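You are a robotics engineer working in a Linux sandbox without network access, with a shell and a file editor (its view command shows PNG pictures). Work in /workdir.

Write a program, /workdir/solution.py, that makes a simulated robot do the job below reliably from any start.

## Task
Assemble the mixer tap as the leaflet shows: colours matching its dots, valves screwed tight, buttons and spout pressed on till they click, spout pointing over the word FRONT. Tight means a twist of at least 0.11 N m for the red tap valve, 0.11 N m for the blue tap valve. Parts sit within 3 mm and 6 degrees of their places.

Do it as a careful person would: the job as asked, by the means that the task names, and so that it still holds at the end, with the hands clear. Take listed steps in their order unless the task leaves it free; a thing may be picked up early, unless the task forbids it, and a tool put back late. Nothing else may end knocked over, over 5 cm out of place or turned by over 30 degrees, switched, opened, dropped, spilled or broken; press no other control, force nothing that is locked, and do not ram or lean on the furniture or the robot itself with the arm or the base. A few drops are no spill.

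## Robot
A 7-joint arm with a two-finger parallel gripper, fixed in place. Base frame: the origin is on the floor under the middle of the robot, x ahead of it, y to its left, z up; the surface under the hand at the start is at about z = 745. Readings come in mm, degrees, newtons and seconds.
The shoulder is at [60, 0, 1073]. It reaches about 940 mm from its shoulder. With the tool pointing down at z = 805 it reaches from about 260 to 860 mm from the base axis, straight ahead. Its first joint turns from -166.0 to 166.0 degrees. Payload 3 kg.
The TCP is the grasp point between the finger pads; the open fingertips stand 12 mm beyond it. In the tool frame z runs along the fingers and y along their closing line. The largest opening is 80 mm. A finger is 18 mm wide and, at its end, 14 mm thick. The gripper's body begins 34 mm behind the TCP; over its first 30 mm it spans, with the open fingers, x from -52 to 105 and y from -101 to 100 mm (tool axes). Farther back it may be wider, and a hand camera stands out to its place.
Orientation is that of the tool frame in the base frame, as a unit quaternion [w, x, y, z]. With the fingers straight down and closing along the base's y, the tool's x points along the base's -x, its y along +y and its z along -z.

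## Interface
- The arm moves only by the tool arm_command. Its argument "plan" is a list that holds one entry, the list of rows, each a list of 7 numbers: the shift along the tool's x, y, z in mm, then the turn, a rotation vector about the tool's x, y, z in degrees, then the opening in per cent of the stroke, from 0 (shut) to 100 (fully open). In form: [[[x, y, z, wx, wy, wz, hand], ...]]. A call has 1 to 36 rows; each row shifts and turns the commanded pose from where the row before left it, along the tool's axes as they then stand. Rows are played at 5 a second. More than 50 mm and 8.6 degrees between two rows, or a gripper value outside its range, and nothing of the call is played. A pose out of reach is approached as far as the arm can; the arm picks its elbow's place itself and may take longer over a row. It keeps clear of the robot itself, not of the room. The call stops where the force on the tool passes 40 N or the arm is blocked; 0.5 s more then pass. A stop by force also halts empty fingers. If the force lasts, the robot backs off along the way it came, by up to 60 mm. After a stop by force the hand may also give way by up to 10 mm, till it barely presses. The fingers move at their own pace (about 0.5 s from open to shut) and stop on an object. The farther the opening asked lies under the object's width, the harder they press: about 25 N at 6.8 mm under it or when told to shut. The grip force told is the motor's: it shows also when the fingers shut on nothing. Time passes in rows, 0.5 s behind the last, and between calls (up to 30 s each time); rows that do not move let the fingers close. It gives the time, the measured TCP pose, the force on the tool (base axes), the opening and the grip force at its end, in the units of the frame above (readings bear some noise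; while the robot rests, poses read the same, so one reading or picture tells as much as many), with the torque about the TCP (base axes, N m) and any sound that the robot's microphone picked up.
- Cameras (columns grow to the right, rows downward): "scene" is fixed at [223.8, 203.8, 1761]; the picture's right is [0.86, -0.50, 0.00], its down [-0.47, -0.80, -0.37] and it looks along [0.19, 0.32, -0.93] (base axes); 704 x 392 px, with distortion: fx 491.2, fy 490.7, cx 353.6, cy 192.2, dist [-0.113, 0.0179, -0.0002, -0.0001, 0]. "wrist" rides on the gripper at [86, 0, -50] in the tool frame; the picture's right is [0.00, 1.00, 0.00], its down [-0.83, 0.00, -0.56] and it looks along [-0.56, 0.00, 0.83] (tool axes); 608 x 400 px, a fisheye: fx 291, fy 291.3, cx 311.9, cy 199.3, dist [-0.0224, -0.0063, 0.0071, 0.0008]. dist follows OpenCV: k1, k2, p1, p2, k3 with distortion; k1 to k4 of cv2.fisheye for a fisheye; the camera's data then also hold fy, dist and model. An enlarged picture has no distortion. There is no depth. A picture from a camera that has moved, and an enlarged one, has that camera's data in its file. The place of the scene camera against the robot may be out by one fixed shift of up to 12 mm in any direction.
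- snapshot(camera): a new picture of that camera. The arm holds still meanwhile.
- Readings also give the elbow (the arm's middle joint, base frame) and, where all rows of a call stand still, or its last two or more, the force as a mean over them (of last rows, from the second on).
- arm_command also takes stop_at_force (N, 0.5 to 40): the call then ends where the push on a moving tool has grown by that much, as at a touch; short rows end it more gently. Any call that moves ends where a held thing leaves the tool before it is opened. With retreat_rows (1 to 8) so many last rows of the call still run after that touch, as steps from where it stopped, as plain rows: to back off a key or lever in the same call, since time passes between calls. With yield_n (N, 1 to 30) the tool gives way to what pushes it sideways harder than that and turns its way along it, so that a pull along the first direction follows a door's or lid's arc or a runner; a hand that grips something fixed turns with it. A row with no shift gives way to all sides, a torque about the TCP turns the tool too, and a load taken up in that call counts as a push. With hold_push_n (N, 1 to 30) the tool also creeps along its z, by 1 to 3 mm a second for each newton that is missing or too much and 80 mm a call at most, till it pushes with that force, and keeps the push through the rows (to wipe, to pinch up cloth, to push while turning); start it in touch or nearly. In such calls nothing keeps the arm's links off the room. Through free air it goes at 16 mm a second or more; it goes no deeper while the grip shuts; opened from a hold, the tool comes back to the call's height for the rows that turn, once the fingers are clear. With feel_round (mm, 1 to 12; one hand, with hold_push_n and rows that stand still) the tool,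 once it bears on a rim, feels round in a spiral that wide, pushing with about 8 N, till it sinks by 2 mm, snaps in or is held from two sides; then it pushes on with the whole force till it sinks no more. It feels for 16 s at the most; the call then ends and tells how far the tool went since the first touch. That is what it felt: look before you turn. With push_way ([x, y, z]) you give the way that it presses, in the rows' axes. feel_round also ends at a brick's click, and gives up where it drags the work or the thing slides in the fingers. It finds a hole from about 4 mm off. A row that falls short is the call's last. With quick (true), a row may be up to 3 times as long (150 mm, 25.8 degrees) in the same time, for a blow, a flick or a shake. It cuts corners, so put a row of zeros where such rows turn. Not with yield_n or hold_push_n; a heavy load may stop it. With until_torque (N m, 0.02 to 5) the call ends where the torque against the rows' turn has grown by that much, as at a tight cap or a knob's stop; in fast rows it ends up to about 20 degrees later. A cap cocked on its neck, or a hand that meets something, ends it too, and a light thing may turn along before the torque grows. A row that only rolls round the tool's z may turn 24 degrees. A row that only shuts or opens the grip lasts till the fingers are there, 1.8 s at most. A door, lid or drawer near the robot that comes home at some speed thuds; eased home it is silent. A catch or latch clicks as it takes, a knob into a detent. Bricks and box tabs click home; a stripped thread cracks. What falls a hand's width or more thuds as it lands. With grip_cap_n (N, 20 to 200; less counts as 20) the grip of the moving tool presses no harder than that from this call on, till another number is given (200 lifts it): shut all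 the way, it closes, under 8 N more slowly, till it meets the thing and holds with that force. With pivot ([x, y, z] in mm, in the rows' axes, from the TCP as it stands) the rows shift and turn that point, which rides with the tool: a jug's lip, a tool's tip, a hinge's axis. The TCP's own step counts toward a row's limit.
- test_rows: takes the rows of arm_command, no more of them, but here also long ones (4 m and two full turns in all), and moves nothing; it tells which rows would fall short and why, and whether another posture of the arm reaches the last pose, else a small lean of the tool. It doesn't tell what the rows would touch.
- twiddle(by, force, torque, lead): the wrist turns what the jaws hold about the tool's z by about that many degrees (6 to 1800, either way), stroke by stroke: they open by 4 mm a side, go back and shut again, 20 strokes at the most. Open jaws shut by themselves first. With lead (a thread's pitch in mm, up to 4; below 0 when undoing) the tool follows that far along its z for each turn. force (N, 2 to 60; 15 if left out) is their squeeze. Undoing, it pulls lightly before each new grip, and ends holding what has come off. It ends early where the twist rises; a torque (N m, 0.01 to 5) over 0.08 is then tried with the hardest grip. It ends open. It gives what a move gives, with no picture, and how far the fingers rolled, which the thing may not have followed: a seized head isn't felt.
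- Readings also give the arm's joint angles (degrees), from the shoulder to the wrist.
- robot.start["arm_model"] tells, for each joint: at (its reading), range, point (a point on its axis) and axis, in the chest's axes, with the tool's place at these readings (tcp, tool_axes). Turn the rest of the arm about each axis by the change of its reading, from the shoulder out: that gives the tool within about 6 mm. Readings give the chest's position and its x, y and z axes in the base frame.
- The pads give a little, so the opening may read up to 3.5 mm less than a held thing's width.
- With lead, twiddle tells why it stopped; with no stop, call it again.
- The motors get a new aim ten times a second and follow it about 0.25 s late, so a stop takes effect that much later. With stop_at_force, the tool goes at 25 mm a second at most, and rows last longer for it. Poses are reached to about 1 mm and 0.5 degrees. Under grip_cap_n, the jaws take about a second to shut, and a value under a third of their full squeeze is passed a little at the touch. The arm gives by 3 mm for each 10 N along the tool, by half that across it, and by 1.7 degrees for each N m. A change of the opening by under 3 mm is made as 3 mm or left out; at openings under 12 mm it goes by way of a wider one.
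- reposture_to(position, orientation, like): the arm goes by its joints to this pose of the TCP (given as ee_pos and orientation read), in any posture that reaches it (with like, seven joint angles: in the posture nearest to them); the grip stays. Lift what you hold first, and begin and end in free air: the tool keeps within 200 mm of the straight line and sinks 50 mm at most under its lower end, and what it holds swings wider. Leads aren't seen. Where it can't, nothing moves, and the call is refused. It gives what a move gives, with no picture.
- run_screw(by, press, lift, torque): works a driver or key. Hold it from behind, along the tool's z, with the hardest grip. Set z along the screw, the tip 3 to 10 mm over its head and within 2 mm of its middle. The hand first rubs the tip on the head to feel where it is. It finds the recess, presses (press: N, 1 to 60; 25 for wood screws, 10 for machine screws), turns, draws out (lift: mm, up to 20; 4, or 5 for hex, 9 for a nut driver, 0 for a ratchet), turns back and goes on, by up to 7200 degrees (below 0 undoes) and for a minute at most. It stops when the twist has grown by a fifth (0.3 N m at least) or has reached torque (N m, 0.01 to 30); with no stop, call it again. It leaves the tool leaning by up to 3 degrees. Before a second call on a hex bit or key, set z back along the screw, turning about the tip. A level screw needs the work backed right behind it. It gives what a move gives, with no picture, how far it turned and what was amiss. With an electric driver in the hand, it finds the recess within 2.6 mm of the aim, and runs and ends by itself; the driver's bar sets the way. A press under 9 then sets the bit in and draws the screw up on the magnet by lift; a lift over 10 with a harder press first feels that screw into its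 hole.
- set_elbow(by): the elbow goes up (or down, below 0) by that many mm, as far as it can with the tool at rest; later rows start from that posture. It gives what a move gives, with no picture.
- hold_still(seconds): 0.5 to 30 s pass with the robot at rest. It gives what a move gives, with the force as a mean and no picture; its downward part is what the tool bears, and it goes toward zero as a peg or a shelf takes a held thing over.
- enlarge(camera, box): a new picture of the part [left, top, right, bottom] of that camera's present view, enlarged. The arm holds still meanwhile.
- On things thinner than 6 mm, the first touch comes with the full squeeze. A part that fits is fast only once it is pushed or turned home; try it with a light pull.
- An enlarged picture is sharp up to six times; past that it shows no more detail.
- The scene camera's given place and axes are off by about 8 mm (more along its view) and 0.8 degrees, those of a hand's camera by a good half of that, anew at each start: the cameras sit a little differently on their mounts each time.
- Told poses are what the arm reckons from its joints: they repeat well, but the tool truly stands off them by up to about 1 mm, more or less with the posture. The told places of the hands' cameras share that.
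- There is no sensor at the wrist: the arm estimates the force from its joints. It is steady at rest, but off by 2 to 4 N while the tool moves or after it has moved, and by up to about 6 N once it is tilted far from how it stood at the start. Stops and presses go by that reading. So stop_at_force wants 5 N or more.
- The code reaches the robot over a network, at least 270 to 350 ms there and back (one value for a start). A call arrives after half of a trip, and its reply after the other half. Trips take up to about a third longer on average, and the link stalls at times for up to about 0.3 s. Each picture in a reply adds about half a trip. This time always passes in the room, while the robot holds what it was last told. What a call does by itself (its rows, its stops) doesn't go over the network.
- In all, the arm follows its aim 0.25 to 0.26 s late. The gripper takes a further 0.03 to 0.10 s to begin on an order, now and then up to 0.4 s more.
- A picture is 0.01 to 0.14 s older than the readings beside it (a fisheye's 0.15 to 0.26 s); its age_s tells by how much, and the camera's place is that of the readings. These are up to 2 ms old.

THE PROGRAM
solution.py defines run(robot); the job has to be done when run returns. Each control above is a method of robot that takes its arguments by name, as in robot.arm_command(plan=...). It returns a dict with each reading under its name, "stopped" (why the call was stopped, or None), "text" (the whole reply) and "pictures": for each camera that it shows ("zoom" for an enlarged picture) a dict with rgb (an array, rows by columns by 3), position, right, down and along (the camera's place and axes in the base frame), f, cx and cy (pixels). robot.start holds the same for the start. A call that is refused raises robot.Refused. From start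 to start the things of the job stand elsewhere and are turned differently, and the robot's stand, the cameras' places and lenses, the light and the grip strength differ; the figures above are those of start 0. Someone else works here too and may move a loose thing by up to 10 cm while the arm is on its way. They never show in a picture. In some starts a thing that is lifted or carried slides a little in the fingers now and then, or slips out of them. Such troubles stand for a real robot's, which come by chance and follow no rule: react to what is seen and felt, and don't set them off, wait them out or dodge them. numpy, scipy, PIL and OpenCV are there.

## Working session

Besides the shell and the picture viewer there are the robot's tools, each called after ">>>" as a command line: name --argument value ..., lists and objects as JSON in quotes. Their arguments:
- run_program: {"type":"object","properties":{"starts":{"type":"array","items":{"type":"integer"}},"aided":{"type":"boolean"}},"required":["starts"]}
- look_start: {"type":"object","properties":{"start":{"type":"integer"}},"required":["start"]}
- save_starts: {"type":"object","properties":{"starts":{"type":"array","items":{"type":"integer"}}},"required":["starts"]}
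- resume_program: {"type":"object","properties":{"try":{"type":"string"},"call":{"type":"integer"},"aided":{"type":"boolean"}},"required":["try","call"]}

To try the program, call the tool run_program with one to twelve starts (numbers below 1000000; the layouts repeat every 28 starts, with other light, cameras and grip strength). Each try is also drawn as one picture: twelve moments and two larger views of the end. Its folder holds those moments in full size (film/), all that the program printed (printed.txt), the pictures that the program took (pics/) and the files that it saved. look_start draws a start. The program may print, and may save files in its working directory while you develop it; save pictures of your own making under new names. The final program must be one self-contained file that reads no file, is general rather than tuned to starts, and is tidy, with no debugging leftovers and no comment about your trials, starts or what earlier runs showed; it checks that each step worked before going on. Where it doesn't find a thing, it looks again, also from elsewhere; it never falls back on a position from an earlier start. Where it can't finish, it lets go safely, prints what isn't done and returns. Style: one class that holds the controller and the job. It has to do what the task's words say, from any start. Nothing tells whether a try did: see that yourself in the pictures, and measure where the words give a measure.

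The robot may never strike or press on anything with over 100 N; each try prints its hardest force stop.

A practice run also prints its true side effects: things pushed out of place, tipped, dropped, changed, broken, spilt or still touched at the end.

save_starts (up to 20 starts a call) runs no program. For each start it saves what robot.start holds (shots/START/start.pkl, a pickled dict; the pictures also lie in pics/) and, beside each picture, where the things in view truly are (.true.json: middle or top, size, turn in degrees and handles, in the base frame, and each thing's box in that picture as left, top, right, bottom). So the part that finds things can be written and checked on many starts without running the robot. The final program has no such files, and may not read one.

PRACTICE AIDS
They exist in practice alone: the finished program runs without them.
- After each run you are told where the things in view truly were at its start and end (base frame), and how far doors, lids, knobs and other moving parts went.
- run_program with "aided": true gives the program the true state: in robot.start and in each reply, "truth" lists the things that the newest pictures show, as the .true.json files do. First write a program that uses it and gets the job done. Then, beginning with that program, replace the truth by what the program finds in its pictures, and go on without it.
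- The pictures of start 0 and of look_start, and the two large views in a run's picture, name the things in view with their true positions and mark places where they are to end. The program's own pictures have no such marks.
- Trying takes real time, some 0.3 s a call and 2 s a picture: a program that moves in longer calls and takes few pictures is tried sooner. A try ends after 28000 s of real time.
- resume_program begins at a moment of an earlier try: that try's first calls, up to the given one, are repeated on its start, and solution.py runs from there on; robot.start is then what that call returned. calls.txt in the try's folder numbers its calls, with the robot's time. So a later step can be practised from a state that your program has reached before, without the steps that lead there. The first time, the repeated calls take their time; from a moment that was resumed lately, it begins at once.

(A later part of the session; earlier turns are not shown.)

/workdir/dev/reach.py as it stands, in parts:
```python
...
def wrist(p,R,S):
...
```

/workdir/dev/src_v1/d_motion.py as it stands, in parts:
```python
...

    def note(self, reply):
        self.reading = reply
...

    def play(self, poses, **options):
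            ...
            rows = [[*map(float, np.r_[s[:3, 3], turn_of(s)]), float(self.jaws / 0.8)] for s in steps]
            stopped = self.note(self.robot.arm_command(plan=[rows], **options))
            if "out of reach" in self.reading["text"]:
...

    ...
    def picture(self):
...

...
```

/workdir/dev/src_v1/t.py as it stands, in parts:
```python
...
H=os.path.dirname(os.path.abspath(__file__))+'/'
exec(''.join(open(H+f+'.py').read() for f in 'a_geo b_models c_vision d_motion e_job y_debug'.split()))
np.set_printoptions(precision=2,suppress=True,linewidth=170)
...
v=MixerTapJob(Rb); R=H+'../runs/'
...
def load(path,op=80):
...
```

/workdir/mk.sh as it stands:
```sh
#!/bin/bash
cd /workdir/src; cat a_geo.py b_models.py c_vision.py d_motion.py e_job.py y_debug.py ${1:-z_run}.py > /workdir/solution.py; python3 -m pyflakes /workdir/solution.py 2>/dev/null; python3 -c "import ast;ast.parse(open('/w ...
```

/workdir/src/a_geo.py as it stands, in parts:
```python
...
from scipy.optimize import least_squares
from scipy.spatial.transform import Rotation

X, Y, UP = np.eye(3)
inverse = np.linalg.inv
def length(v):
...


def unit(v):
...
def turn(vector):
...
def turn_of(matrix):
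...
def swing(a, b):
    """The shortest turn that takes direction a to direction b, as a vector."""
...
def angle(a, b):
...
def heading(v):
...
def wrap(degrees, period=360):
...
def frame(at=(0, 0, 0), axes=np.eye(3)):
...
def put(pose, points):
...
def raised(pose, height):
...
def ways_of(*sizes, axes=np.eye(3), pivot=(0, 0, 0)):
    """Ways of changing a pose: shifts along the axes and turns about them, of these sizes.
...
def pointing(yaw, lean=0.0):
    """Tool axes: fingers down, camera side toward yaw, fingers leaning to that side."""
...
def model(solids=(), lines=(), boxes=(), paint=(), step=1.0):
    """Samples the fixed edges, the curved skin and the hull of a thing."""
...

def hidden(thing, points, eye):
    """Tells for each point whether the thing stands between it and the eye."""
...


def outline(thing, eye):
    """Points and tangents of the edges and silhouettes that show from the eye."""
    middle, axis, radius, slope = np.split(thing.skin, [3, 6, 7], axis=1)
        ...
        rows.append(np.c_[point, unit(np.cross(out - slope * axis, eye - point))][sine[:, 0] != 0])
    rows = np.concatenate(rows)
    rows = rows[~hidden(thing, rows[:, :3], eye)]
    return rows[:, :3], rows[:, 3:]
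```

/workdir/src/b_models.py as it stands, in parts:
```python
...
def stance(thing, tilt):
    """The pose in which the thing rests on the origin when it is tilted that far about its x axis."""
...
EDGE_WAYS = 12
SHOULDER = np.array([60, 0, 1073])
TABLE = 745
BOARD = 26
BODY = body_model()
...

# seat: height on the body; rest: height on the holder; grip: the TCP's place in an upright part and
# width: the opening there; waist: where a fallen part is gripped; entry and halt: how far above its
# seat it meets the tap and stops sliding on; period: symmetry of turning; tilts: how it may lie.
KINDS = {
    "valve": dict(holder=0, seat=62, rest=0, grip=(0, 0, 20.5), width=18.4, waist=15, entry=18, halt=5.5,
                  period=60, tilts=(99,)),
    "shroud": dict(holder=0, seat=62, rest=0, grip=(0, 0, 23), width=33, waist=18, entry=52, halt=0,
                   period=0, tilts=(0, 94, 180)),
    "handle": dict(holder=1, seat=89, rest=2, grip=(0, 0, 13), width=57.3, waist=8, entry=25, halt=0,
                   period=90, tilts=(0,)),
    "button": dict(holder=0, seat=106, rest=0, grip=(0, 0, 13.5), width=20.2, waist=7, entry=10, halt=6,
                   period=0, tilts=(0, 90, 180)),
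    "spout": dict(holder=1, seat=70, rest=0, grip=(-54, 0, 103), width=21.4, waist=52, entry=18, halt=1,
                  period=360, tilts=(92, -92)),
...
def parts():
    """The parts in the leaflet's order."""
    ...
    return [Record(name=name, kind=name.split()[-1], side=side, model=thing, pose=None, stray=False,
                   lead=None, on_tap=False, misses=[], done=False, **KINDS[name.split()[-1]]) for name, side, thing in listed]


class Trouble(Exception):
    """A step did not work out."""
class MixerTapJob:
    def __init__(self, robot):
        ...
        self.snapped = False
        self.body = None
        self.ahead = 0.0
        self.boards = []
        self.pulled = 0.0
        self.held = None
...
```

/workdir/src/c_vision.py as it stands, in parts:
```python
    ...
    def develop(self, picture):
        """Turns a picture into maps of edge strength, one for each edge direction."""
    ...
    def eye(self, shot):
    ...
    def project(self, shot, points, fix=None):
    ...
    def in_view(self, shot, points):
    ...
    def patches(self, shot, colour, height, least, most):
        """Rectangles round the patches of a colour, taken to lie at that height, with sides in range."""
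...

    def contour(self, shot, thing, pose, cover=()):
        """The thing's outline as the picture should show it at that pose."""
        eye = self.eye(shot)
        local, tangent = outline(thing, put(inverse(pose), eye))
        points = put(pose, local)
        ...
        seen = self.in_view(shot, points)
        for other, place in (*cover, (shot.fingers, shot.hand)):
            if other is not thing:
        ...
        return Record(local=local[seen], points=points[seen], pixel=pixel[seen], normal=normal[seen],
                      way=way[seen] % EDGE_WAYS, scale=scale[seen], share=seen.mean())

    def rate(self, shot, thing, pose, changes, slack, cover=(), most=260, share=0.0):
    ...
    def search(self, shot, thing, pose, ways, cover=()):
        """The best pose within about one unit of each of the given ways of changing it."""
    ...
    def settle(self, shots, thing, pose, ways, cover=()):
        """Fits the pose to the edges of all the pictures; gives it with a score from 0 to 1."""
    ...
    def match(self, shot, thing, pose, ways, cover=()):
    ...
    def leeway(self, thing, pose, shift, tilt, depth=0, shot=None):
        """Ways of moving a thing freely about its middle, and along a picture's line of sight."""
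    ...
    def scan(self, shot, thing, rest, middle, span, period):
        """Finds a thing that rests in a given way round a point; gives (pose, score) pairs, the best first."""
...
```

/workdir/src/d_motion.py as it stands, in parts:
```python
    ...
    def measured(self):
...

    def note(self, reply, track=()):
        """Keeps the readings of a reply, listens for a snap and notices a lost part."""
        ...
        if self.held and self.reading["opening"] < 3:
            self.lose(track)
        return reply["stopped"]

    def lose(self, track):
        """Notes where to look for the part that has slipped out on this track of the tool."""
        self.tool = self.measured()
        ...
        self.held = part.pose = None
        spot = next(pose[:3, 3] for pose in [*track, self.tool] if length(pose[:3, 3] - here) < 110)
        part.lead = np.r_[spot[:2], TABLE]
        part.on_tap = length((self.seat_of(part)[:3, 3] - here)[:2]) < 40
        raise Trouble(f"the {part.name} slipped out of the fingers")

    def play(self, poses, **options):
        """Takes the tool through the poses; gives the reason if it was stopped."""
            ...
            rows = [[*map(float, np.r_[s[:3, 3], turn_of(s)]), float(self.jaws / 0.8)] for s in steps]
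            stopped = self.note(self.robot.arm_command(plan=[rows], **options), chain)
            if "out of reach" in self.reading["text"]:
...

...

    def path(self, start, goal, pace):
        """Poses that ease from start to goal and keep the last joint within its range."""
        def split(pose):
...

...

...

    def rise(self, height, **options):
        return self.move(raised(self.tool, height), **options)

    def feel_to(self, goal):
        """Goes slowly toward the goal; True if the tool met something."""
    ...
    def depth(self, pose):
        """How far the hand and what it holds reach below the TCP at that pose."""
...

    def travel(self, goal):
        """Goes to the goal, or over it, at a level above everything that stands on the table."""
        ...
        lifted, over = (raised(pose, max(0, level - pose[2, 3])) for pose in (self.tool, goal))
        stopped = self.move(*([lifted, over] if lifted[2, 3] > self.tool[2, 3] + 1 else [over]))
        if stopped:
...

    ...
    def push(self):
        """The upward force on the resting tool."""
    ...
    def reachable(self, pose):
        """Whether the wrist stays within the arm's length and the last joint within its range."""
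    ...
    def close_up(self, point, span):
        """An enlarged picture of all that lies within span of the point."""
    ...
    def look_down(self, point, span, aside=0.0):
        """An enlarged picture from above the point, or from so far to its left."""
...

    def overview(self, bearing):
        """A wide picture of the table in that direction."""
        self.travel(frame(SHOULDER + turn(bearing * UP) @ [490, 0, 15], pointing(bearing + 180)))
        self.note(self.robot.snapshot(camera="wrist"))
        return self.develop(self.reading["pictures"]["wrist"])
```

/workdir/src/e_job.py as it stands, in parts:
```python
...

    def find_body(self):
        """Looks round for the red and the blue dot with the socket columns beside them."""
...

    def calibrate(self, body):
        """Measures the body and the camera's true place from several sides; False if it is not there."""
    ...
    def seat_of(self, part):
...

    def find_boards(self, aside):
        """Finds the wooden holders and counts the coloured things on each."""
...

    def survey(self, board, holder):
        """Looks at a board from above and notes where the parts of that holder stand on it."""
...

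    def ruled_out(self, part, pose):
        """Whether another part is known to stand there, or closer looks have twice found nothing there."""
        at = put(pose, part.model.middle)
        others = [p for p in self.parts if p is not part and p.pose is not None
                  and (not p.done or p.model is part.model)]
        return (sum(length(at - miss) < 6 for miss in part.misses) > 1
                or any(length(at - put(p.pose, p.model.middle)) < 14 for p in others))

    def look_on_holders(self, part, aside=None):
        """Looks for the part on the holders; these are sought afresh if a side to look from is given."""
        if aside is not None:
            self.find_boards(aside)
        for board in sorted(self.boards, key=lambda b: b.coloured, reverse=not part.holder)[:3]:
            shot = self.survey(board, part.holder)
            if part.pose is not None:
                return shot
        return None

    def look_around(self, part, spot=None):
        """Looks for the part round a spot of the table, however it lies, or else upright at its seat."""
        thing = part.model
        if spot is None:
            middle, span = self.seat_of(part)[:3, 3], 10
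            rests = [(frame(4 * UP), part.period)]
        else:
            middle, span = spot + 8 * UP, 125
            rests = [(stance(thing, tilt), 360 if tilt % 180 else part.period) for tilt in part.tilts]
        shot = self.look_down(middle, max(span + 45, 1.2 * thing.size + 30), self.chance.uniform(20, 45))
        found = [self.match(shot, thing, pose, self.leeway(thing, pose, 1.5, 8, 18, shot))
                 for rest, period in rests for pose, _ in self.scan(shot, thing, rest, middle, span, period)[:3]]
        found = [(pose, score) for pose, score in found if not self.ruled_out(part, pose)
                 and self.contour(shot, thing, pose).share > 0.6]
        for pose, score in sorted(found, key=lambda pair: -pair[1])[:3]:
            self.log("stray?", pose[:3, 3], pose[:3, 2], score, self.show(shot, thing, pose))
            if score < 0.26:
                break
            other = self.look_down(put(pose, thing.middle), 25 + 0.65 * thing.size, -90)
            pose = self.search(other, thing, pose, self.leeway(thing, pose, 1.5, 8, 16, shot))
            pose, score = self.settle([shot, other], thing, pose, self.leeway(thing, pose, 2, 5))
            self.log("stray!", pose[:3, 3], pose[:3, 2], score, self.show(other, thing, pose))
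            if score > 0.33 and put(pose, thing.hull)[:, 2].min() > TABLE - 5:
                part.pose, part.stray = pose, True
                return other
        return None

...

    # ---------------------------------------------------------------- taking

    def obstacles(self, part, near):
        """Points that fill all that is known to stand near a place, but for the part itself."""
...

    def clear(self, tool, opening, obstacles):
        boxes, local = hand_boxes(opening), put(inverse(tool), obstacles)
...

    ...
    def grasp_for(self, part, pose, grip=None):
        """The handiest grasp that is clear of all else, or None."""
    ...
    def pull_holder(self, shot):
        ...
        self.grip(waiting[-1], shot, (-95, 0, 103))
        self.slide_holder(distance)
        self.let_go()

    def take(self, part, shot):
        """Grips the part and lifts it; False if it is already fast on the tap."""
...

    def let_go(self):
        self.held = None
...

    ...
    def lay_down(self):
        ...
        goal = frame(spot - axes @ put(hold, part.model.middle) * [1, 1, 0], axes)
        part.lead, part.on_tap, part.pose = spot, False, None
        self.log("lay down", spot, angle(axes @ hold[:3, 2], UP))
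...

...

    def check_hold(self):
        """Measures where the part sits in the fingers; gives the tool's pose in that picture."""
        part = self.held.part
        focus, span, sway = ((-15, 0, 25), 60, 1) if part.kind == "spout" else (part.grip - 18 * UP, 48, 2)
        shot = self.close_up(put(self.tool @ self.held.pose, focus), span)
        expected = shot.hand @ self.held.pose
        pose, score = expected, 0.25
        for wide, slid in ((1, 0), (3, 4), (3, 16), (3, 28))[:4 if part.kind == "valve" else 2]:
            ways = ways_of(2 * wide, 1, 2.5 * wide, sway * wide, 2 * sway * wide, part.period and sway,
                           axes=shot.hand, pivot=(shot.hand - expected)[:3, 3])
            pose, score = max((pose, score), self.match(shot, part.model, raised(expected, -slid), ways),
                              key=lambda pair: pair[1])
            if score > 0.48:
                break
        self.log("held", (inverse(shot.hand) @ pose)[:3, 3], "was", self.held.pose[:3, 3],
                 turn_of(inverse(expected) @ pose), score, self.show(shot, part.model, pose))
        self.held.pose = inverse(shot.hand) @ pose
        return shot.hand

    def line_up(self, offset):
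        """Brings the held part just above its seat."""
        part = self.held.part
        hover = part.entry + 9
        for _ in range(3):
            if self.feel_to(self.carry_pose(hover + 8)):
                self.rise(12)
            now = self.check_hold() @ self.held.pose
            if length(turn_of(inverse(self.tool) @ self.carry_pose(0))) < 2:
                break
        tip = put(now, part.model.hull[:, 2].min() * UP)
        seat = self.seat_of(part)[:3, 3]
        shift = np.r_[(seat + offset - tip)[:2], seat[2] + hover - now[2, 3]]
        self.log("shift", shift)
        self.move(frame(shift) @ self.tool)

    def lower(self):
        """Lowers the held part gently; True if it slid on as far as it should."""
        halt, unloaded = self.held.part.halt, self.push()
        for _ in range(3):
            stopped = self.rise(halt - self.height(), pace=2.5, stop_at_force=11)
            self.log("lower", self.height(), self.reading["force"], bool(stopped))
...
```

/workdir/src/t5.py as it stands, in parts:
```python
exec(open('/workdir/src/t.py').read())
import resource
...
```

View /workdir/pics/m1.png

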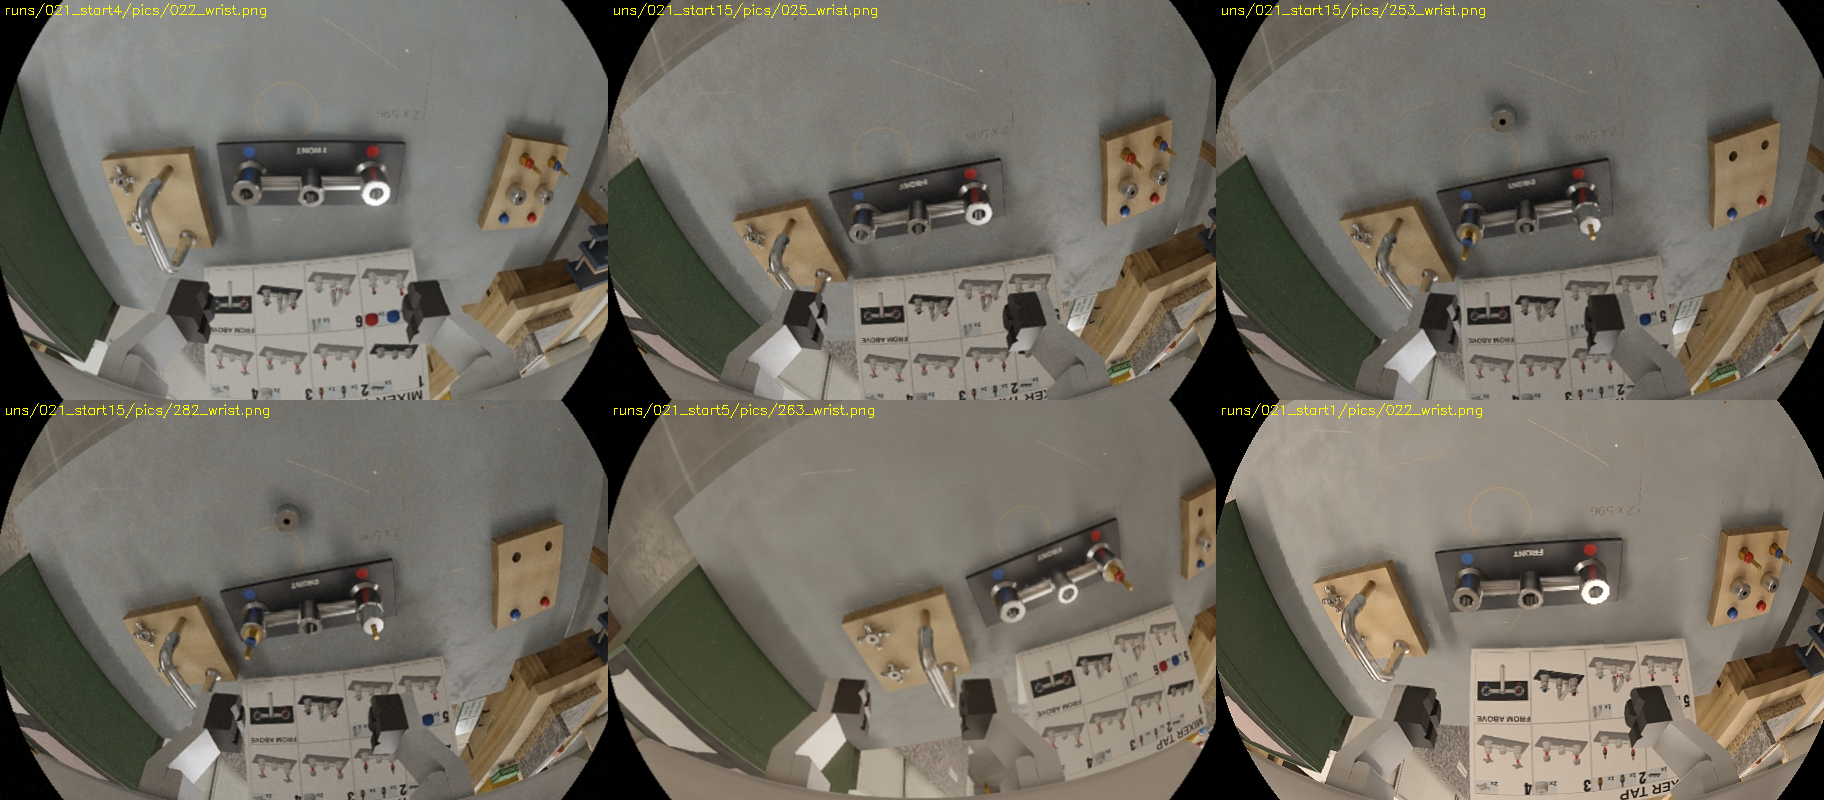

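View /workdir/pics/m2.png

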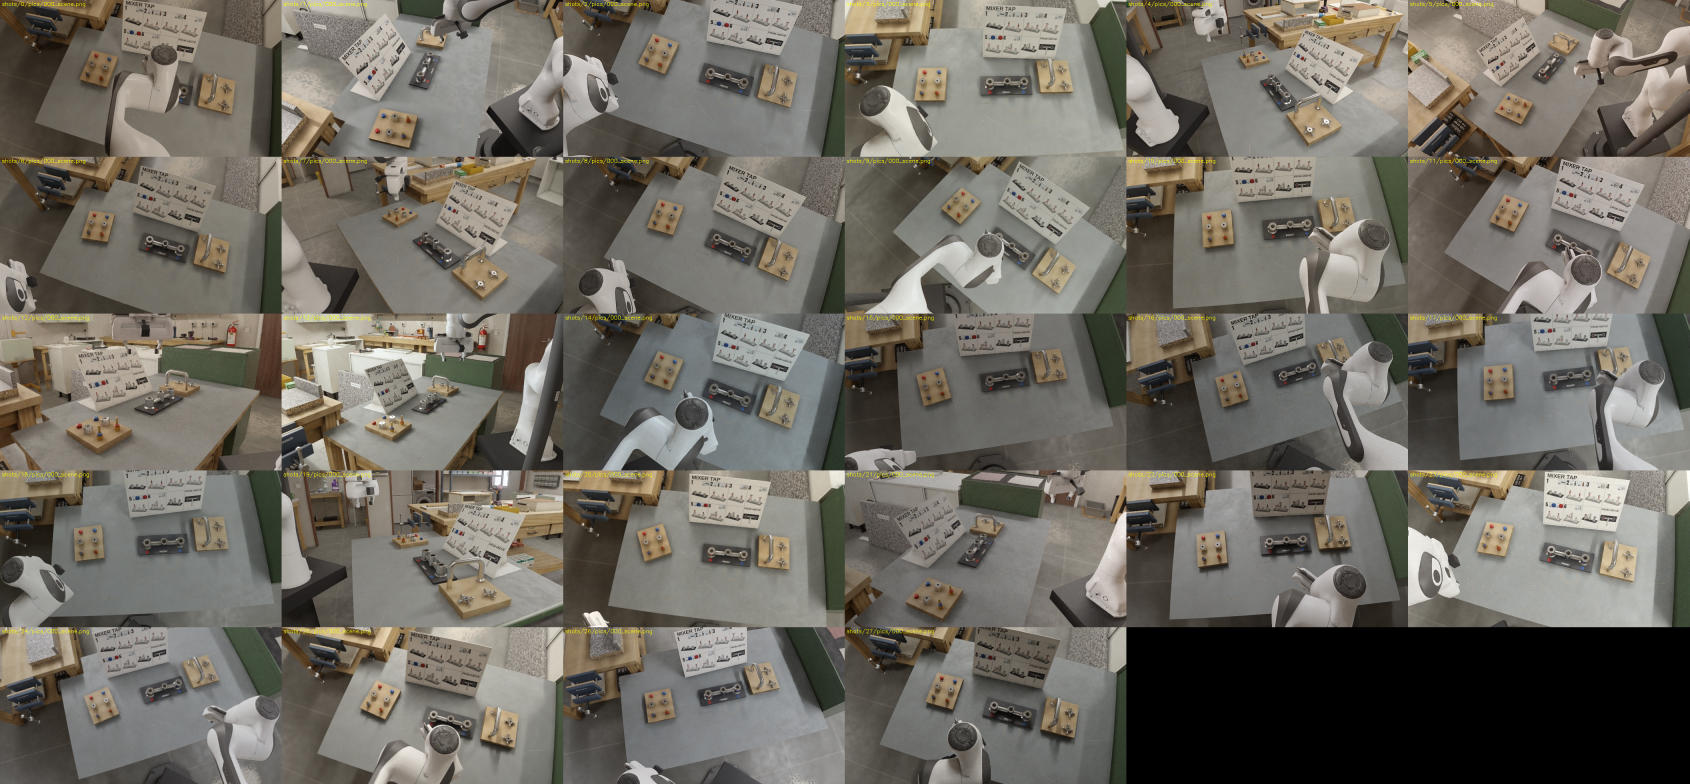

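```bash
cd /workdir && python3 - <<'EOF'
def sub(p,a,b,new):
    s=open(p).read(); i=s.index(a); j=s.index(b,i) if b else len(s)
    open(p,'w').write(s[:i]+new+s[j:])
def rep(p,a,b):
    s=open(p).read(); assert s.count(a)==1,(p,a,s.count(a)); open(p,'w').write(s.replace(a,b))

G='src/a_geo.py'
sub(G,'def hidden(','def outline(','''def joined(thing, other, pose):
    """One model of two things; the pose is that of the other in the first."""
    def moved(rows):
        return np.c_[put(pose, rows[:, :3]), rows[:, 3:6] @ pose[:3, :3].T, rows[:, 6:]]

    solids = [Record(**{**vars(s), "at": put(pose, s.at), "axis": pose[:3, :3] @ s.axis}) for s in other.solids]
    return Record(**{**vars(thing), "solids": thing.solids + solids, "edges": np.r_[thing.edges, moved(other.edges)],
                     "skin": np.r_[thing.skin, moved(other.skin)], "hull": np.r_[thing.hull, put(pose, other.hull)]})


def inside(thing, points):
    within = np.zeros(points.shape[:-1], bool)
    for s in thing.solids:
        height = (points - s.at) @ s.axis
        radius = length(points - s.at - height[..., None] * s.axis)
        within |= radius < np.interp(height, s.height, s.radius, 0, 0) - 0.25
    for low, high in thing.boxes:
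        within |= ((points > low) & (points < high)).all(-1)
    return within


def hidden(thing, points, eye):
    """Tells for each point whether the thing stands between it and the eye."""
    return inside(thing, points[:, None] + unit(eye - points)[:, None] * np.geomspace(0.7, 160, 48)[:, None]).any(1)


''')
rep(G,'''"""Points and tangents of the edges and silhouettes that show from the eye."""''','''"""Points and tangents of the thing's edges and of its silhouettes as seen from the eye."""''')
rep(G,'''    rows = np.concatenate(rows)
    rows = rows[~hidden(thing, rows[:, :3], eye)]
    return rows[:, :3], rows[:, 3:]''','''    return np.concatenate(rows)''')
rep(G,'from scipy.spatial.transform','from scipy.spatial import cKDTree\nfrom scipy.spatial.transform')

V='src/c_vision.py'
sub(V,'        local, tangent = outline(','        for other, place in','''        rows = outline(thing, put(inverse(pose), eye))
        framed = self.in_view(shot, put(pose, rows[:, :3]))
        rows = rows[framed][~hidden(thing, rows[framed, :3], put(inverse(pose), eye))]
        local, points = rows[:, :3], put(pose, rows[:, :3])
        pixel = self.project(shot, points)
        along = unit(self.project(shot, put(pose, local + 0.2 * rows[:, 3:])) - pixel)
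        seen = np.ones(len(rows), bool)
''')
rep(V,'share=seen.mean())','share=framed.mean() * seen.sum() / max(len(seen), 1))')
rep(V,'''                      way=way[seen] % EDGE_WAYS, scale=scale[seen], share''','''                      way=way[seen] % EDGE_WAYS, scale=scale[seen],
                      share''')
rep(V,'''    def contour(self''','''    def changes(self, before, now):
        """Spots of the table that differ between two pictures from the same place, as (strength, spot) pairs."""
        grid = put(self.body, np.mgrid[-330:270:2, -600:560:2, 8:9][..., 0].transpose(1, 2, 0))
        old, new = (cv2.remap(cv2.GaussianBlur(np.log(shot.rgb + np.float32(24)), (0, 0), 0.7),
                              np.float32(self.project(shot, grid)), None, cv2.INTER_LINEAR) for shot in (before, now))
        new -= cv2.GaussianBlur(new - old, (0, 0), 20)
        gap = np.maximum(new - cv2.dilate(old, None), cv2.erode(old, None) - new).max(2)
        heat = cv2.GaussianBlur(np.maximum(gap - 0.04, 0) * self.in_view(now, grid), (0, 0), 4)
        peaks = (heat == cv2.dilate(heat, np.ones((25, 25)))) & (heat > 0.003)
        return list(zip(heat[peaks], grid[peaks]))

    def contour(self''')

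M='src/d_motion.py'
sub(M,'    def path(','    def rise(','''    def state(self, pose, roll=-45):
        """Place, tilt and yaw of a tool pose; the yaw is unwound to suit that angle of the last joint."""
        tilt, middle = swing(-UP, pose[:3, 2]), self.bearing(pose[:3, 3]) + 180 - roll
        return np.r_[pose[:3, 3], tilt, middle + wrap(heading(turn(-tilt) @ pose[:3, 0]) - middle)]

    def move(self, *goals, pace=45.0, **options):
        """Eases from goal to goal, turning the way round that keeps the last joint within its range."""
        poses, a = [], self.state(self.tool, self.reading["joint angles"][6])
        for b in map(self.state, goals):
            if abs(wrap(b[6] - a[6])) < 10 and length(b[:2] - a[:2]) < 70:
                b[6] = a[6] + wrap(b[6] - a[6])
            rows = max(length(b[:3] - a[:3]) / pace, (length(b[3:6] - a[3:6]) + abs(b[6] - a[6])) / 8.2)
            weights = np.ones(int(rows) + 1) if rows < 1.5 else np.r_[0.3, 0.7, np.ones(int(rows) - 1), 0.7, 0.3]
            states = a + (b - a) * np.cumsum(weights / weights.sum())[:, None]
            poses += poses[-1:] + [frame(s[:3], turn(s[3:6]) @ pointing(s[6])) for s in states]
            a = b
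        return self.play(poses, **options)

''')
sub(M,'        spot = next(pose','        raise Trouble(f"the {part.name} slipped','''        seat = self.seat_of(part)
        part.lead = here
        part.on_tap = raised(seat, 5) if length((seat[:3, 3] - here)[:2]) < 60 else None
''')
rep(M,'''    def lose(self, track):
        """Notes where to look for the part that has slipped out on this track of the tool."""''','''    def lose(self):
        """Notes where to look for the part that has slipped out."""''')
rep(M,'def note(self, reply, track=()):','def note(self, reply):')
rep(M,'self.lose(track)','self.lose()')
rep(M,'**options), chain)','**options))')
sub(M,'    def overview(',None,'''    def overview(self, bearing):
        """A wide picture of the table in that direction, taken with the arm in its plain posture."""
        goal = frame(SHOULDER + turn(bearing * UP) @ [490, 0, 15], pointing(bearing + 180))
        self.jaws = 0.0 if self.held else 80.0
        self.move(raised(self.tool, max(0, self.level(goal) - self.tool[2, 3])), goal)
        if length((self.tool - goal)[:3, 3]) > 5 or np.abs(self.reading["joint angles"][2::2]).max() > 25:
            self.note(self.robot.reposture_to(
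                position=goal[:3, 3].tolist(), like=[float(bearing), 10, 0, 110, 0, 60, 0],
                orientation=np.roll(Rotation.from_matrix(goal[:3, :3]).as_quat(), 1).tolist()))
            self.tool = self.measured()
        self.note(self.robot.snapshot(camera="wrist"))
        return self.develop(self.reading["pictures"]["wrist"])
''')
sub(M,'    def travel(','        stopped = self.move(*(','''    def level(self, goal):
        """The TCP's height at which it can go to the goal above all that stands on the table."""
        return TABLE + 160 + max(self.depth(self.tool), self.depth(goal))

    def travel(self, goal):
        """Goes to the goal, or to a safe level over it."""
        lifted, over = (raised(pose, max(0, self.level(goal) - pose[2, 3])) for pose in (self.tool, goal))
''')

B='src/b_models.py'
rep(B,"lead=None, on_tap=False, misses=[], done=False,","lead=None, on_tap=None, misses=[], fixed=False, fast=False, done=False,\n                  ")
rep(B,'''        self.body = None
''','''        self.tap = BODY
        self.body = None
''')
rep(B,'''        self.boards = []
''','''        self.outlook = 0.0
        self.records = []
        self.boards = []
''')
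for k,e in (("waist=15, entry=18","waist=15, rims=(18,)"),("waist=18, entry=52","waist=18, rims=(52, 27)"),("waist=8, entry=25","waist=8, rims=(25,)"),("waist=7, entry=10","waist=7, rims=(10,)"),("waist=52, entry=18","waist=52, rims=(18,)")): rep(B,k,e)
sub(B,'# seat: height','KINDS =','''# seat: height on the body; rest: height on the holder; grip: the TCP's place in an upright part and
# width: the opening there; waist: where a fallen part is gripped; rims and halt: how far above its seat
# it has a rim to pass and stops sliding on; period: symmetry of turning; tilts: how it may lie.
''')

J='src/e_job.py'
sub(J,'    def find_body(','    def calibrate(','''    def bodies_in(self, shot):
        """Fits the tap to each pair of a red and a blue dot; gives (pose, score) pairs, the best first."""
        found = []
        reds, blues = ([p.at for p in self.patches(shot, c, TABLE + 12, 6, 36)] for c in ("red", "blue"))
        for red in reds:
            for blue in blues:
                if abs(length(red - blue) - 180) < 15:
                    axes = turn((heading(red - blue) - 90) * UP)
                    pose = frame((red + blue) / 2 + axes @ [41, 0, -12], axes)
                    found.append(self.match(shot, self.tap, pose, ways_of(8, 8, 8, 0, 0, 3)))
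        self.log("body", [(p[:3, 3], s) for p, s in found])
        return sorted(found, key=lambda pair: -pair[1])

    def find_body(self):
        first = np.clip(self.bearing(self.tool[:3, 3]), -50, 50)
        bearings = sorted((b for b in first + np.arange(-140, 141, 35) if abs(b) < 90),
                          key=lambda b: abs(b - first) + abs(b) / 4)
        for bearing in bearings + [b - 17 for b in bearings]:
            shot = self.overview(bearing)
            typical = np.median(shot.rgb[60:260, 150:450], axis=(0, 1))
            self.white = np.float32(typical / typical.mean())
            for pose, score in self.bodies_in(shot)[:2]:
                if score > 0.3 and self.calibrate(raised(pose, TABLE - pose[2, 3])):
                    self.outlook = self.bearing(self.body[:3, 3])
                    return
        raise Trouble("the tap body was not found")

''')
sub(J,'    def find_boards(','    def survey(','''    def take_stock(self, aside=0):
        """Looks over the table: follows the tap if it has moved, and finds the wooden holders."""
        shot = self.overview(self.outlook + aside)
        ways = ways_of(5, 5, 0, 0, 0, 2)
        pose, score = self.match(shot, self.tap, self.body, ways)
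        for other, _ in self.bodies_in(shot)[:2] if score < 0.4 else []:
            pose, score = max((pose, score), self.match(
                shot, self.tap, raised(other, self.body[2, 3] - other[2, 3]), ways), key=lambda pair: pair[1])
        self.log("stock", (pose - self.body)[:3, 3], heading(pose[:3, 0]) - self.ahead, score, self.show(shot, self.tap, pose))
        if score > 0.3 and length(put(pose, BODY.hull) - put(self.body, BODY.hull)).max() > 2:
            self.body, self.ahead = pose, heading(pose[:3, 0])
        level = self.body[2, 3] + BOARD
        spots = [p.at for c in ("red", "blue") for p in self.patches(shot, c, level + 10, 4, 50)]
        self.boards = [b for b in self.patches(shot, "wood", level, 90, 300) if length(b.at - SHOULDER) < 1050]
        for board in self.boards:
            board.coloured = sum(length(board.at - spot) < 110 for spot in spots)
        self.log("boards", [(b.at, int(b.coloured)) for b in self.boards])
        return shot

''')
sub(J,'    def ruled_out(','    # ---------------------------------------------------------------- taking','''    def ruled_out(self, part, pose):
        """Whether something else is known to stand there, or closer looks have twice found nothing there."""
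        at = put(pose, part.model.middle)
        return (sum(length(at - miss) < 6 for miss in part.misses) > 1
                or inside(self.tap, put(inverse(self.body) @ pose, part.model.hull)).mean() > 0.1
                or any(length(at - put(p.pose, p.model.middle)) < 14
                       for p in self.parts if p is not part and p.pose is not None))

    def rests(self, part, pose):
        """Whether the part would lie on the table, or on something known, at that pose."""
        hull = put(pose, part.model.hull)
        gap = hull[:, 2].min() - self.body[2, 3]
        return abs(gap) < 4 or 0 < gap < 45 and cKDTree(self.obstacles(part, hull[0])).query(hull)[0].min() < 7

    def look_on_holders(self, part, aside):
        """Looks for the part on the holders; these are sought afresh if a side to look from is given."""
        if aside is not None:
            self.take_stock(aside)
        for board in sorted(self.boards, key=lambda b: b.coloured, reverse=not part.holder)[:3]:
            shot = self.survey(board, part.holder)
            if part.pose is not None:
                return shot
        return None

    def look_on_tap(self, part, expected):
        """Looks from two sides for the part standing on the tap, at about the expected pose."""
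        thing, shots = part.model, []
        for yaw in self.chance.uniform(-15, 0) + np.array([0, -70]):
            goal = frame(put(expected, part.grip) + 58 * UP, pointing(self.ahead + yaw))
            if not shots and length((goal - self.tool)[:2, 3]) > 30:
                self.travel(goal)
            self.move(goal)
            shots.append(self.close_up(put(expected, np.array(part.grip) / 2), 24 + 0.45 * thing.size))
        cover = [(self.tap, self.body)]
        spin = {"valve": 30, "handle": 8, "spout": 4}.get(part.kind, 0)
        for tilt, drop in ((0, 7), (4, 16)):
            starts = [self.search(shot, thing, expected, ways_of(0.7, 0.7, drop, tilt, tilt, spin), cover)
                      for shot in shots]
            pose, score = max((self.settle(shots, thing, start, ways_of(1, 1, 2, 1, 1, min(spin, 2)), cover)
                               for start in (expected, *starts)), key=lambda pair: pair[1])
            off = inverse(self.seat_of(part)) @ pose
            self.log("seat", off[:3, 3], turn_of(off), score, self.show(shots[0], thing, pose), self.show(shots[1], thing, pose))
            if score > 0.33 and off[2, 3] > -3:
                part.pose, part.stray, part.on_tap = pose, True, pose
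                return shots[0]
        return None

    def look_around(self, part, spot, span):
        """Looks from two sides for the part round a spot of the table, however it lies."""
        thing = part.model
        shot = self.look_down(spot, span + 20 + 0.5 * thing.size, self.chance.uniform(30, 60))
        found = [self.match(shot, thing, pose, self.leeway(thing, pose, 1.5, 8, 18, shot))
                 for tilt in part.tilts for pose, _ in self.scan(
                     shot, thing, stance(thing, tilt), spot, span, 360 if tilt % 180 else part.period)[:3]]
        found = sorted(((pose, score) for pose, score in found if score > 0.24 and not self.ruled_out(part, pose)),
                       key=lambda pair: -pair[1])[:6]
        self.log("around", spot, [(p[:3, 3], p[:3, 2], s) for p, s in found], self.show(shot, thing, found[0][0] if found else frame(spot)))
        if not found:
            return None
        other = self.look_down(spot, span + 20 + 0.5 * thing.size, -90)
        found = [self.search(other, thing, pose, self.leeway(thing, pose, 1, 6, 18, shot)) for pose, _ in found]
        found = [self.settle([shot, other], thing, pose, self.leeway(thing, pose, 2, 5)) for pose in found]
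        for pose, score in sorted(found, key=lambda pair: -pair[1]):
            self.log("stray", pose[:3, 3], pose[:3, 2], score, self.rests(part, pose), self.ruled_out(part, pose), self.show(other, thing, pose))
            if score > 0.3 and self.rests(part, pose) and not self.ruled_out(part, pose):
                part.pose, part.stray, part.on_tap, part.lead = pose, True, None, put(pose, thing.middle)
                part.fixed = part.fast = False
                return other
        return None

    def new_spots(self, part, record):
        """Where the table has changed since that picture, the likeliest places for the part first."""
        changes = self.changes(record, self.take_stock())
        known = cKDTree(self.obstacles(part, self.body[:3, 3], 900)[:, :2])
        lead = self.body[:3, 3] if part.lead is None else part.lead
        changes.sort(key=lambda change: length(change[1] - lead) / 150 - np.log(change[0])
                     + 1.5 * (known.query(change[1][:2])[0] < 12))
        self.log("changes", [(100 * h, s) for h, s in changes[:8]])
        return [spot for _, spot in changes[:6]]

    def looks(self, part):
        """The places to look for the part, the likeliest first, as (method, arguments...)."""
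        near = 20 + 0.3 * part.model.size
        if part.on_tap is not None:
            yield self.look_on_tap, part.on_tap
        elif part.lead is None:
            yield self.look_on_holders, None
        elif part.lead[2] < TABLE + 50:
            yield self.look_around, np.r_[part.lead[:2], TABLE + 8], near
        for record, aside in zip(self.records[::-1] * 2, (0, 20, -20, 10)):
            spots = self.new_spots(part, record)
            if part.on_tap is not None:
                yield self.look_on_tap, raised(self.seat_of(part), 4)
            for spot in spots:
                yield self.look_around, spot, near
            yield self.look_on_holders, aside
            if aside > 10:
                for x, y in np.ndindex(3, 5):
                    yield self.look_around, put(self.body, [(20, -160, 170)[x], (200, -200, 0, 400, -400)[y], 8]), 110

    def find(self, part):
        """Finds the part; gives the picture in which it was seen."""
        for look, *arguments in self.looks(part):
            try:
                shot = look(part, *arguments)
                if shot:
                    return shot
            except Trouble as trouble:
                print(f"While looking for the {part.name}: {trouble}.")
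        raise Trouble(f"the {part.name} was not found")

''')
sub(J,'    def obstacles(','    def clear(','''    def obstacles(self, part, near, radius=260):
        """Points that fill all that is known to stand near a place, but for the part itself."""
        points = np.concatenate([put(self.body, self.tap.hull), *(board.hull for board in self.boards),
                                 *(put(p.pose, p.model.hull) for p in self.parts
                                   if p is not part and p.pose is not None)])
        points = points[length((points - near)[:, :2]) < radius]
        points = np.concatenate([points - drop * UP for drop in (0, 14, 28, 45, 70, 95)])
        return points[points[:, 2] > TABLE]

''')
sub(J,'    def take(','    def let_go(','''    def lift(self):
        """Lifts the gripped part out of its place; the holder is first pushed back if it was drawn nearer."""
        part = self.held.part
        if part.kind == "spout" and not part.stray and self.pulled > 3:
            self.slide_holder(-max((d for d in np.linspace(0, self.pulled, 20) if self.reachable(
                frame(d * self.body[:3, 0] + 30 * UP) @ self.tool)), default=0))
        if self.rise(26, pace=7, stop_at_force=12 if part.stray else 20):
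            part.fixed = part.on_tap is not None and part.kind in ("valve", "button", "spout")
            part.fast = part.fixed and part.kind != "valve"
            self.let_go()
            raise Trouble(f"the {part.name} did not come free")

''')
rep(J,'part.lead, part.on_tap, part.pose = spot, False, None','part.lead, part.on_tap, part.pose = spot, None, None')
sub(J,'    def check_hold(',None,'''    def check_hold(self):
        """Measures where the part sits in the fingers; gives the picture."""
        part = self.held.part
        focus, span, sway = ((0, 0, 5), 105, 1) if part.kind == "spout" else (part.grip - 22 * UP, 50, 2)
        shot = self.close_up(put(self.tool @ self.held.pose, focus), span)
        expected = shot.hand @ self.held.pose
        pose, score = expected, 0.25
        for wide, slid in ((1, 0), (3, 4), (3, 16), (3, 28))[:4 if part.kind == "valve" else 2]:
            ways = ways_of(2 * wide, 1, 2.5 * wide, sway * wide, 2 * sway * wide, part.period and sway,
                           axes=shot.hand, pivot=(shot.hand - expected)[:3, 3])
            pose, score = max((pose, score), self.match(shot, part.model, raised(expected, -slid), ways),
                              key=lambda pair: pair[1])
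            if score > 0.48:
                break
        self.log("held", (inverse(shot.hand) @ pose)[:3, 3], "was", self.held.pose[:3, 3],
                 turn_of(inverse(expected) @ pose), score, self.show(shot, part.model, pose))
        self.held.pose = inverse(shot.hand) @ pose
        return shot

    def line_up(self):
        """Brings the held part over its seat and measures both in one picture."""
        part = self.held.part
        for _ in range(4):
            goal = self.carry_pose(part.rims[0] + 17)
            if length((goal - self.tool)[:2, 3]) > 15:
                self.travel(goal)
            if self.feel_to(goal):
                self.rise(12)
            shot = self.check_hold()
            pose, score = self.match(shot, self.tap, self.body, ways_of(3, 3),
                                     [(part.model, shot.hand @ self.held.pose)])
            self.log("target", (pose - self.body)[:3, 3], score, self.show(shot, self.tap, pose))
            if score < 0.28:
                self.take_stock()
                continue
            self.body = pose
            if length(turn_of(inverse(self.tool) @ self.carry_pose(0))) < 2:
                return
        raise Trouble(f"the {part.name} could not be lined up")

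    def approach(self, height, **options):
        """Takes the held part's lower end over its seat and to that height, going by the measured pose."""
        part, now = self.held.part, self.measured() @ self.held.pose
        aside = self.seat_of(part)[:3, 3] - put(now, part.model.hull[:, 2].min() * UP)
        self.log("aside", aside[:2], self.height())
        return self.move(frame([*aside[:2], height - self.height()]) @ self.tool, **options)

    def lower(self):
        """Lowers the held part gently, feeling round if it bears on a rim; True if it slid on."""
        part = self.held.part
        self.approach(part.rims[0] + 9)
        unloaded = self.push()
        for height in (*np.add(part.rims, 2), part.halt):
            if self.approach(height, pace=2.5, stop_at_force=11):
                break
        for feel in (False, True, False):
            self.log("lower", self.height(), self.reading["force"])
            if self.height() < part.halt + 2.5:
                break
            if feel:
                self.play([self.tool] * 3, hold_push_n=8, feel_round=3, push_way=(-self.tool[2, :3]).tolist())
                self.tool = self.measured()
                self.log("felt", self.reading["stopped"], self.reading["text"].splitlines()[-3:])
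            elif self.push() < unloaded + 7:
                self.rise(part.halt - self.height(), pace=2.5, stop_at_force=11)
        return self.height() < part.halt + 4

    def press_home(self):
        """Presses on until the part snaps in, then takes the load off."""
        unloaded = self.push()
        for _ in range(18):
            if self.snapped or self.reading["force"][2] > unloaded + 28:
                break
            self.rise(-2)
            self.log("press", self.height(), self.reading["force"], self.snapped)
        self.rise((self.measured() - self.tool)[2, 3])
        return self.snapped

    def mount(self):
        """Puts the held part on the tap, and presses it home if it is one that clicks."""
        part = self.held.part
        for _ in range(4):
            self.line_up()
            self.snapped = False
            clicks = part.kind in ("button", "spout") and self.holds_true()
            if (self.lower() and (not clicks or self.press_home())
                    or self.rise(part.rims[0] + 17 - self.height(), pace=7, stop_at_force=12)):
                part.on_tap = self.measured() @ self.held.pose
                part.lead, part.fixed = part.on_tap[:3, 3], self.snapped
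                part.fast = self.snapped or part.kind in ("shroud", "handle")
                return
        raise Trouble(f"the {part.name} does not go on")

    def screw(self, part):
        """Screws the gripped valve tight; one that has gone tight too early is undone instead."""
        self.held = None
        for force in (20, 60, 60):
            undo = dict(by=-1200, lead=-2, force=60)
            stopped = self.note(self.robot.twiddle(**undo if part.fast else dict(
                by=1500, lead=2, force=force, torque=0.25)))
            self.tool = self.measured()
            self.log("twiddle", stopped, self.reading["ee_pos"], self.reading["fingers rolled"])
            if stopped:
                break
        part.fixed, part.fast = not part.fast, not part.fast and "torque asked" in (stopped or "")

    def in_place(self, part):
        """Whether the part, as last seen, sits fast in its place."""
        off = inverse(self.seat_of(part)) @ part.pose
        askew = length(turn_of(off)) if part.kind in ("handle", "spout") else angle(off[:3, 2], UP)
        clicked = part.fixed and part.kind != "valve"
        return part.fast and askew < 5 and length(off[:3, 3]) < (5 if clicked else 2.5)

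    def advance(self, part, shot):
        """Takes the found part as far toward its place as one grip allows."""
        if part.holder and not part.stray and self.grasp_for(part, part.pose) is None:
            return self.pull_holder(shot)
        self.grip(part, shot)
        if not part.fixed:
            self.lift()
            if not self.can_mount():
                return self.lay_down()
            self.mount()
        elif part.kind == "spout":
            self.move(self.carry_pose(self.height()), pace=3, stop_at_force=12)
        if part.kind == "valve" and self.holds_true():
            self.screw(part)
        return self.let_go()

    def recover(self):
        """Frees the hand; a loose part in it goes back on its holder, or on the table."""
        try:
            if self.held and not self.held.part.stray:
                self.put_down(self.held.origin @ inverse(self.held.pose))
            elif self.held and not self.held.part.fixed:
                self.lay_down()
        except (Trouble, self.robot.Refused) as trouble:
            print(f"While setting a part down: {trouble}.")
        if self.held or self.jaws == 0:
            self.let_go()

    def fit(self, part):
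        self.records[1:] = [self.take_stock()]
        for _ in range(14):
            shot = self.find(part)
            if self.in_place(part):
                spin = heading(part.pose[:3, 0]) - self.ahead if part.period else 0
                self.tap = joined(self.tap, part.model, frame([0, part.side * 90, part.seat], turn(spin * UP)))
                part.done, part.pose = True, None
                self.log("DONE", part.name)
                return
            try:
                self.advance(part, shot)
            except (Trouble, self.robot.Refused) as trouble:
                print(f"Trying again: {trouble}.")
                self.log("TROUBLE", trouble)
                self.recover()
        raise Trouble(f"the {part.name} could not be fitted")

    def run(self):
        try:
            self.find_body()
            for part in self.parts:
                self.fit(part)
        except (Trouble, self.robot.Refused) as trouble:
            print(f"Giving up: {trouble}.")
            self.recover()
        self.rise(max(0, TABLE + 290 - self.tool[2, 3]))
        left = [part.name for part in self.parts if not part.done]
        print("Not done: " + ", ".join(left) + "." if left else "The tap is assembled.")
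''')
EOF
./mk.sh z_dbg; python3 dev/lint.py
cat > src/t6.py <<'EOF'
exec(open('/workdir/src/t.py').read())
d=pickle.load(open(R+'021_start15/v057.pkl','rb')); v.camera_fix=d['fix']; v.body=d['body']; v.white=d['white']
fs=sorted(glob.glob(R+'021_start15/pics/*wrist.png')); print([f[-13:-10] for f in fs])
a=load(R+'021_start15/pics/025_wrist'); 
for n in ('253','282'):
    b=load(R+'021_start15/pics/%s_wrist'%n)
    t0=time.time(); c=v.changes(a,b); print(time.time()-t0)
    for h,s in sorted(c,key=lambda x:-x[0])[:14]: print(n,round(100*h,2),s)
a=load(R+'021_start15/pics/253_wrist'); print([(100*h,s) for h,s in v.changes(a,b)])
EOF
cd /tmp; python3 /workdir/src/t6.py
```

```text
unknown self. set()
unused methods set()
unused attrs set()
undefined set()
unused top set()
long lines [1297, 1301, 1316]
['000', '002', '005', '025', '253', '282', '322', '348', '375', '415', '454', '494', '533', '559', '598', '626']
0.0760183334350586
253 71.86 [ 927.54 -407.39  753.57]
253 68.98 [ 927.34 -489.39  753.57]
253 65.7 [ 913.42 -455.35  753.57]
253 64.71 [ 981.51 -421.53  753.57]
253 47.91 [ 981.2  -543.52  753.57]
253 35.06 [699.2  247.19 753.57]
253 33.33 [788.46 -43.04 753.57]
253 31.88 [685.41 333.22 753.57]
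253 31.31 [ 753.92 -258.95  753.57]
253 29.23 [ 568.2  -148.48  753.57]
253 29.14 [421.62 413.89 753.57]
253 27.84 [431.39 323.87 753.57]
253 25.12 [765.48 359.02 753.57]
253 21.27 [779.25 268.99 753.57]
0.07533097267150879
282 71.45 [ 931.54 -409.4   753.57]
282 66.75 [ 927.33 -491.39  753.57]
282 64.71 [ 913.42 -455.35  753.57]
282 64.2 [ 981.51 -421.53  753.57]
282 49.66 [417.62 413.9  753.57]
282 46.91 [ 981.2  -543.52  753.57]
282 42.68 [427.38 321.88 753.57]
282 35.11 [697.19 245.19 753.57]
282 33.48 [788.46 -43.04 753.57]
282 32.1 [685.41 333.22 753.57]
282 28.93 [ 769.89 -268.99  753.57]
282 28.51 [ 568.2  -148.48  753.57]
282 25.18 [765.48 359.02 753.57]
282 21.39 [740.44 -50.92 753.57]
[(np.float32(15.199055), array([415.62, 413.91, 753.57])), (np.float32(9.828286), array([425.39, 323.88, 753.57])), (np.float32(3.0057886), array([438.93, 141.85, 753.57])), (np.float32(0.66377574), array([637.22, 257.35, 753.57])), (np.float32(1.4690771), array([ 663.74, -330.72,  753.57])), (np.float32(0.4406185), array([679.36, 311.24, 753.57])), (np.float32(0.5069112), array([ 712.72, -732.85,  753.57])), (np.float32(3.2272232), array([ 714.01, -220.85,  753.57])), (np.float32(1.1240151), array([721.03, 183.13, 753.57])), (np.float32(1.592197), array([ 721.37, -474.87,  753.57])), (np.float32(1.0999427), array([744.49, -30.93, 753.57])), (np.float32(1.9213427), array([750.39, -70.94, 753.57])), (np.float32(3.6699686), array([ 753.49, -426.95,  753.57])), (np.float32(8.253347), array([ 762.17, -158.97,  753.57])), (np.float32(1.4629012), array([ 777.38, -473.01,  753.57])), (np.float32(1.27436), array([ 781.75, -327.02,  753.57])), (np.float32(0.34596312), array([ 799.85, -285.07,  753.57])), (np.float32(1.7708324), array([ 813.34, -489.1 ,  753.57])), (np.float32(3.208814), array([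 843.61, -381.18,  753.57])), (np.float32(0.41670147), array([ 877.79, -309.26,  753.57])), (np.float32(0.50900346), array([ 903.53, -411.33,  753.57])), (np.float32(0.78123313), array([ 923.37, -477.38,  753.57])), (np.float32(0.39267918), array([ 932.69, -745.4 ,  753.57])), (np.float32(0.3650291), array([ 947.54, -407.44,  753.57])), (np.float32(0.34681308), array([ 981.41, -459.53,  753.57]))]
```

```bash
cd /workdir && cat > dev/ed.py <<'EOF'
G,B,V,M,J=['/workdir/src/%s.py'%n for n in 'a_geo b_models c_vision d_motion e_job'.split()]
def sub(p,a,b,new):
    s=open(p).read(); i=s.index(a); j=s.index(b,i) if b else len(s)
    open(p,'w').write(s[:i]+new+s[j:])
def rep(p,a,b):
    s=open(p).read(); assert s.count(a)==1,(p,a,s.count(a)); open(p,'w').write(s.replace(a,b))
EOF
python3 - <<'EOF'
exec(open('/workdir/dev/ed.py').read())
rep(V,'(heat > 0.003)','(heat > 0.015)')
rep(M,'''        return TABLE + 160 + max(''','''        tallest = 140 if self.parts[-1].on_tap is None else 185
        return TABLE + tallest + 20 + max(''')
rep(J,'''                part.pose, part.stray, part.on_tap, part.lead = pose, True, None, put(pose, thing.middle)
                part.fixed = part.fast = False
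''','''                part.pose, part.stray = pose, True
''')
rep(J,'''                if shot:
                    return shot
            except''','''                if shot and look != self.look_on_tap:
                    part.on_tap, part.fixed, part.fast = None, False, False
                    part.lead = put(part.pose, part.model.middle) if part.stray else None
                if shot:
                    return shot
            except''')
rep(J,'''        self.slide_holder(distance)
        self.let_go()
''','''        self.slide_holder(distance)
        self.let_go()
        self.records[1:] = [self.take_stock()]
''')
rep(J,'''part.lead, part.fixed = part.on_tap[:3, 3], self.snapped
                part.fast = self.snapped or''','''part.lead, part.fixed = part.on_tap[:3, 3], clicks and self.snapped
                part.fast = part.fixed or''')
EOF
./mk.sh z_dbg; python3 dev/lint.py
```

```text
unknown self. set()
unused methods set()
unused attrs set()
undefined set()
unused top set()
long lines [1301, 1305, 1320]
```

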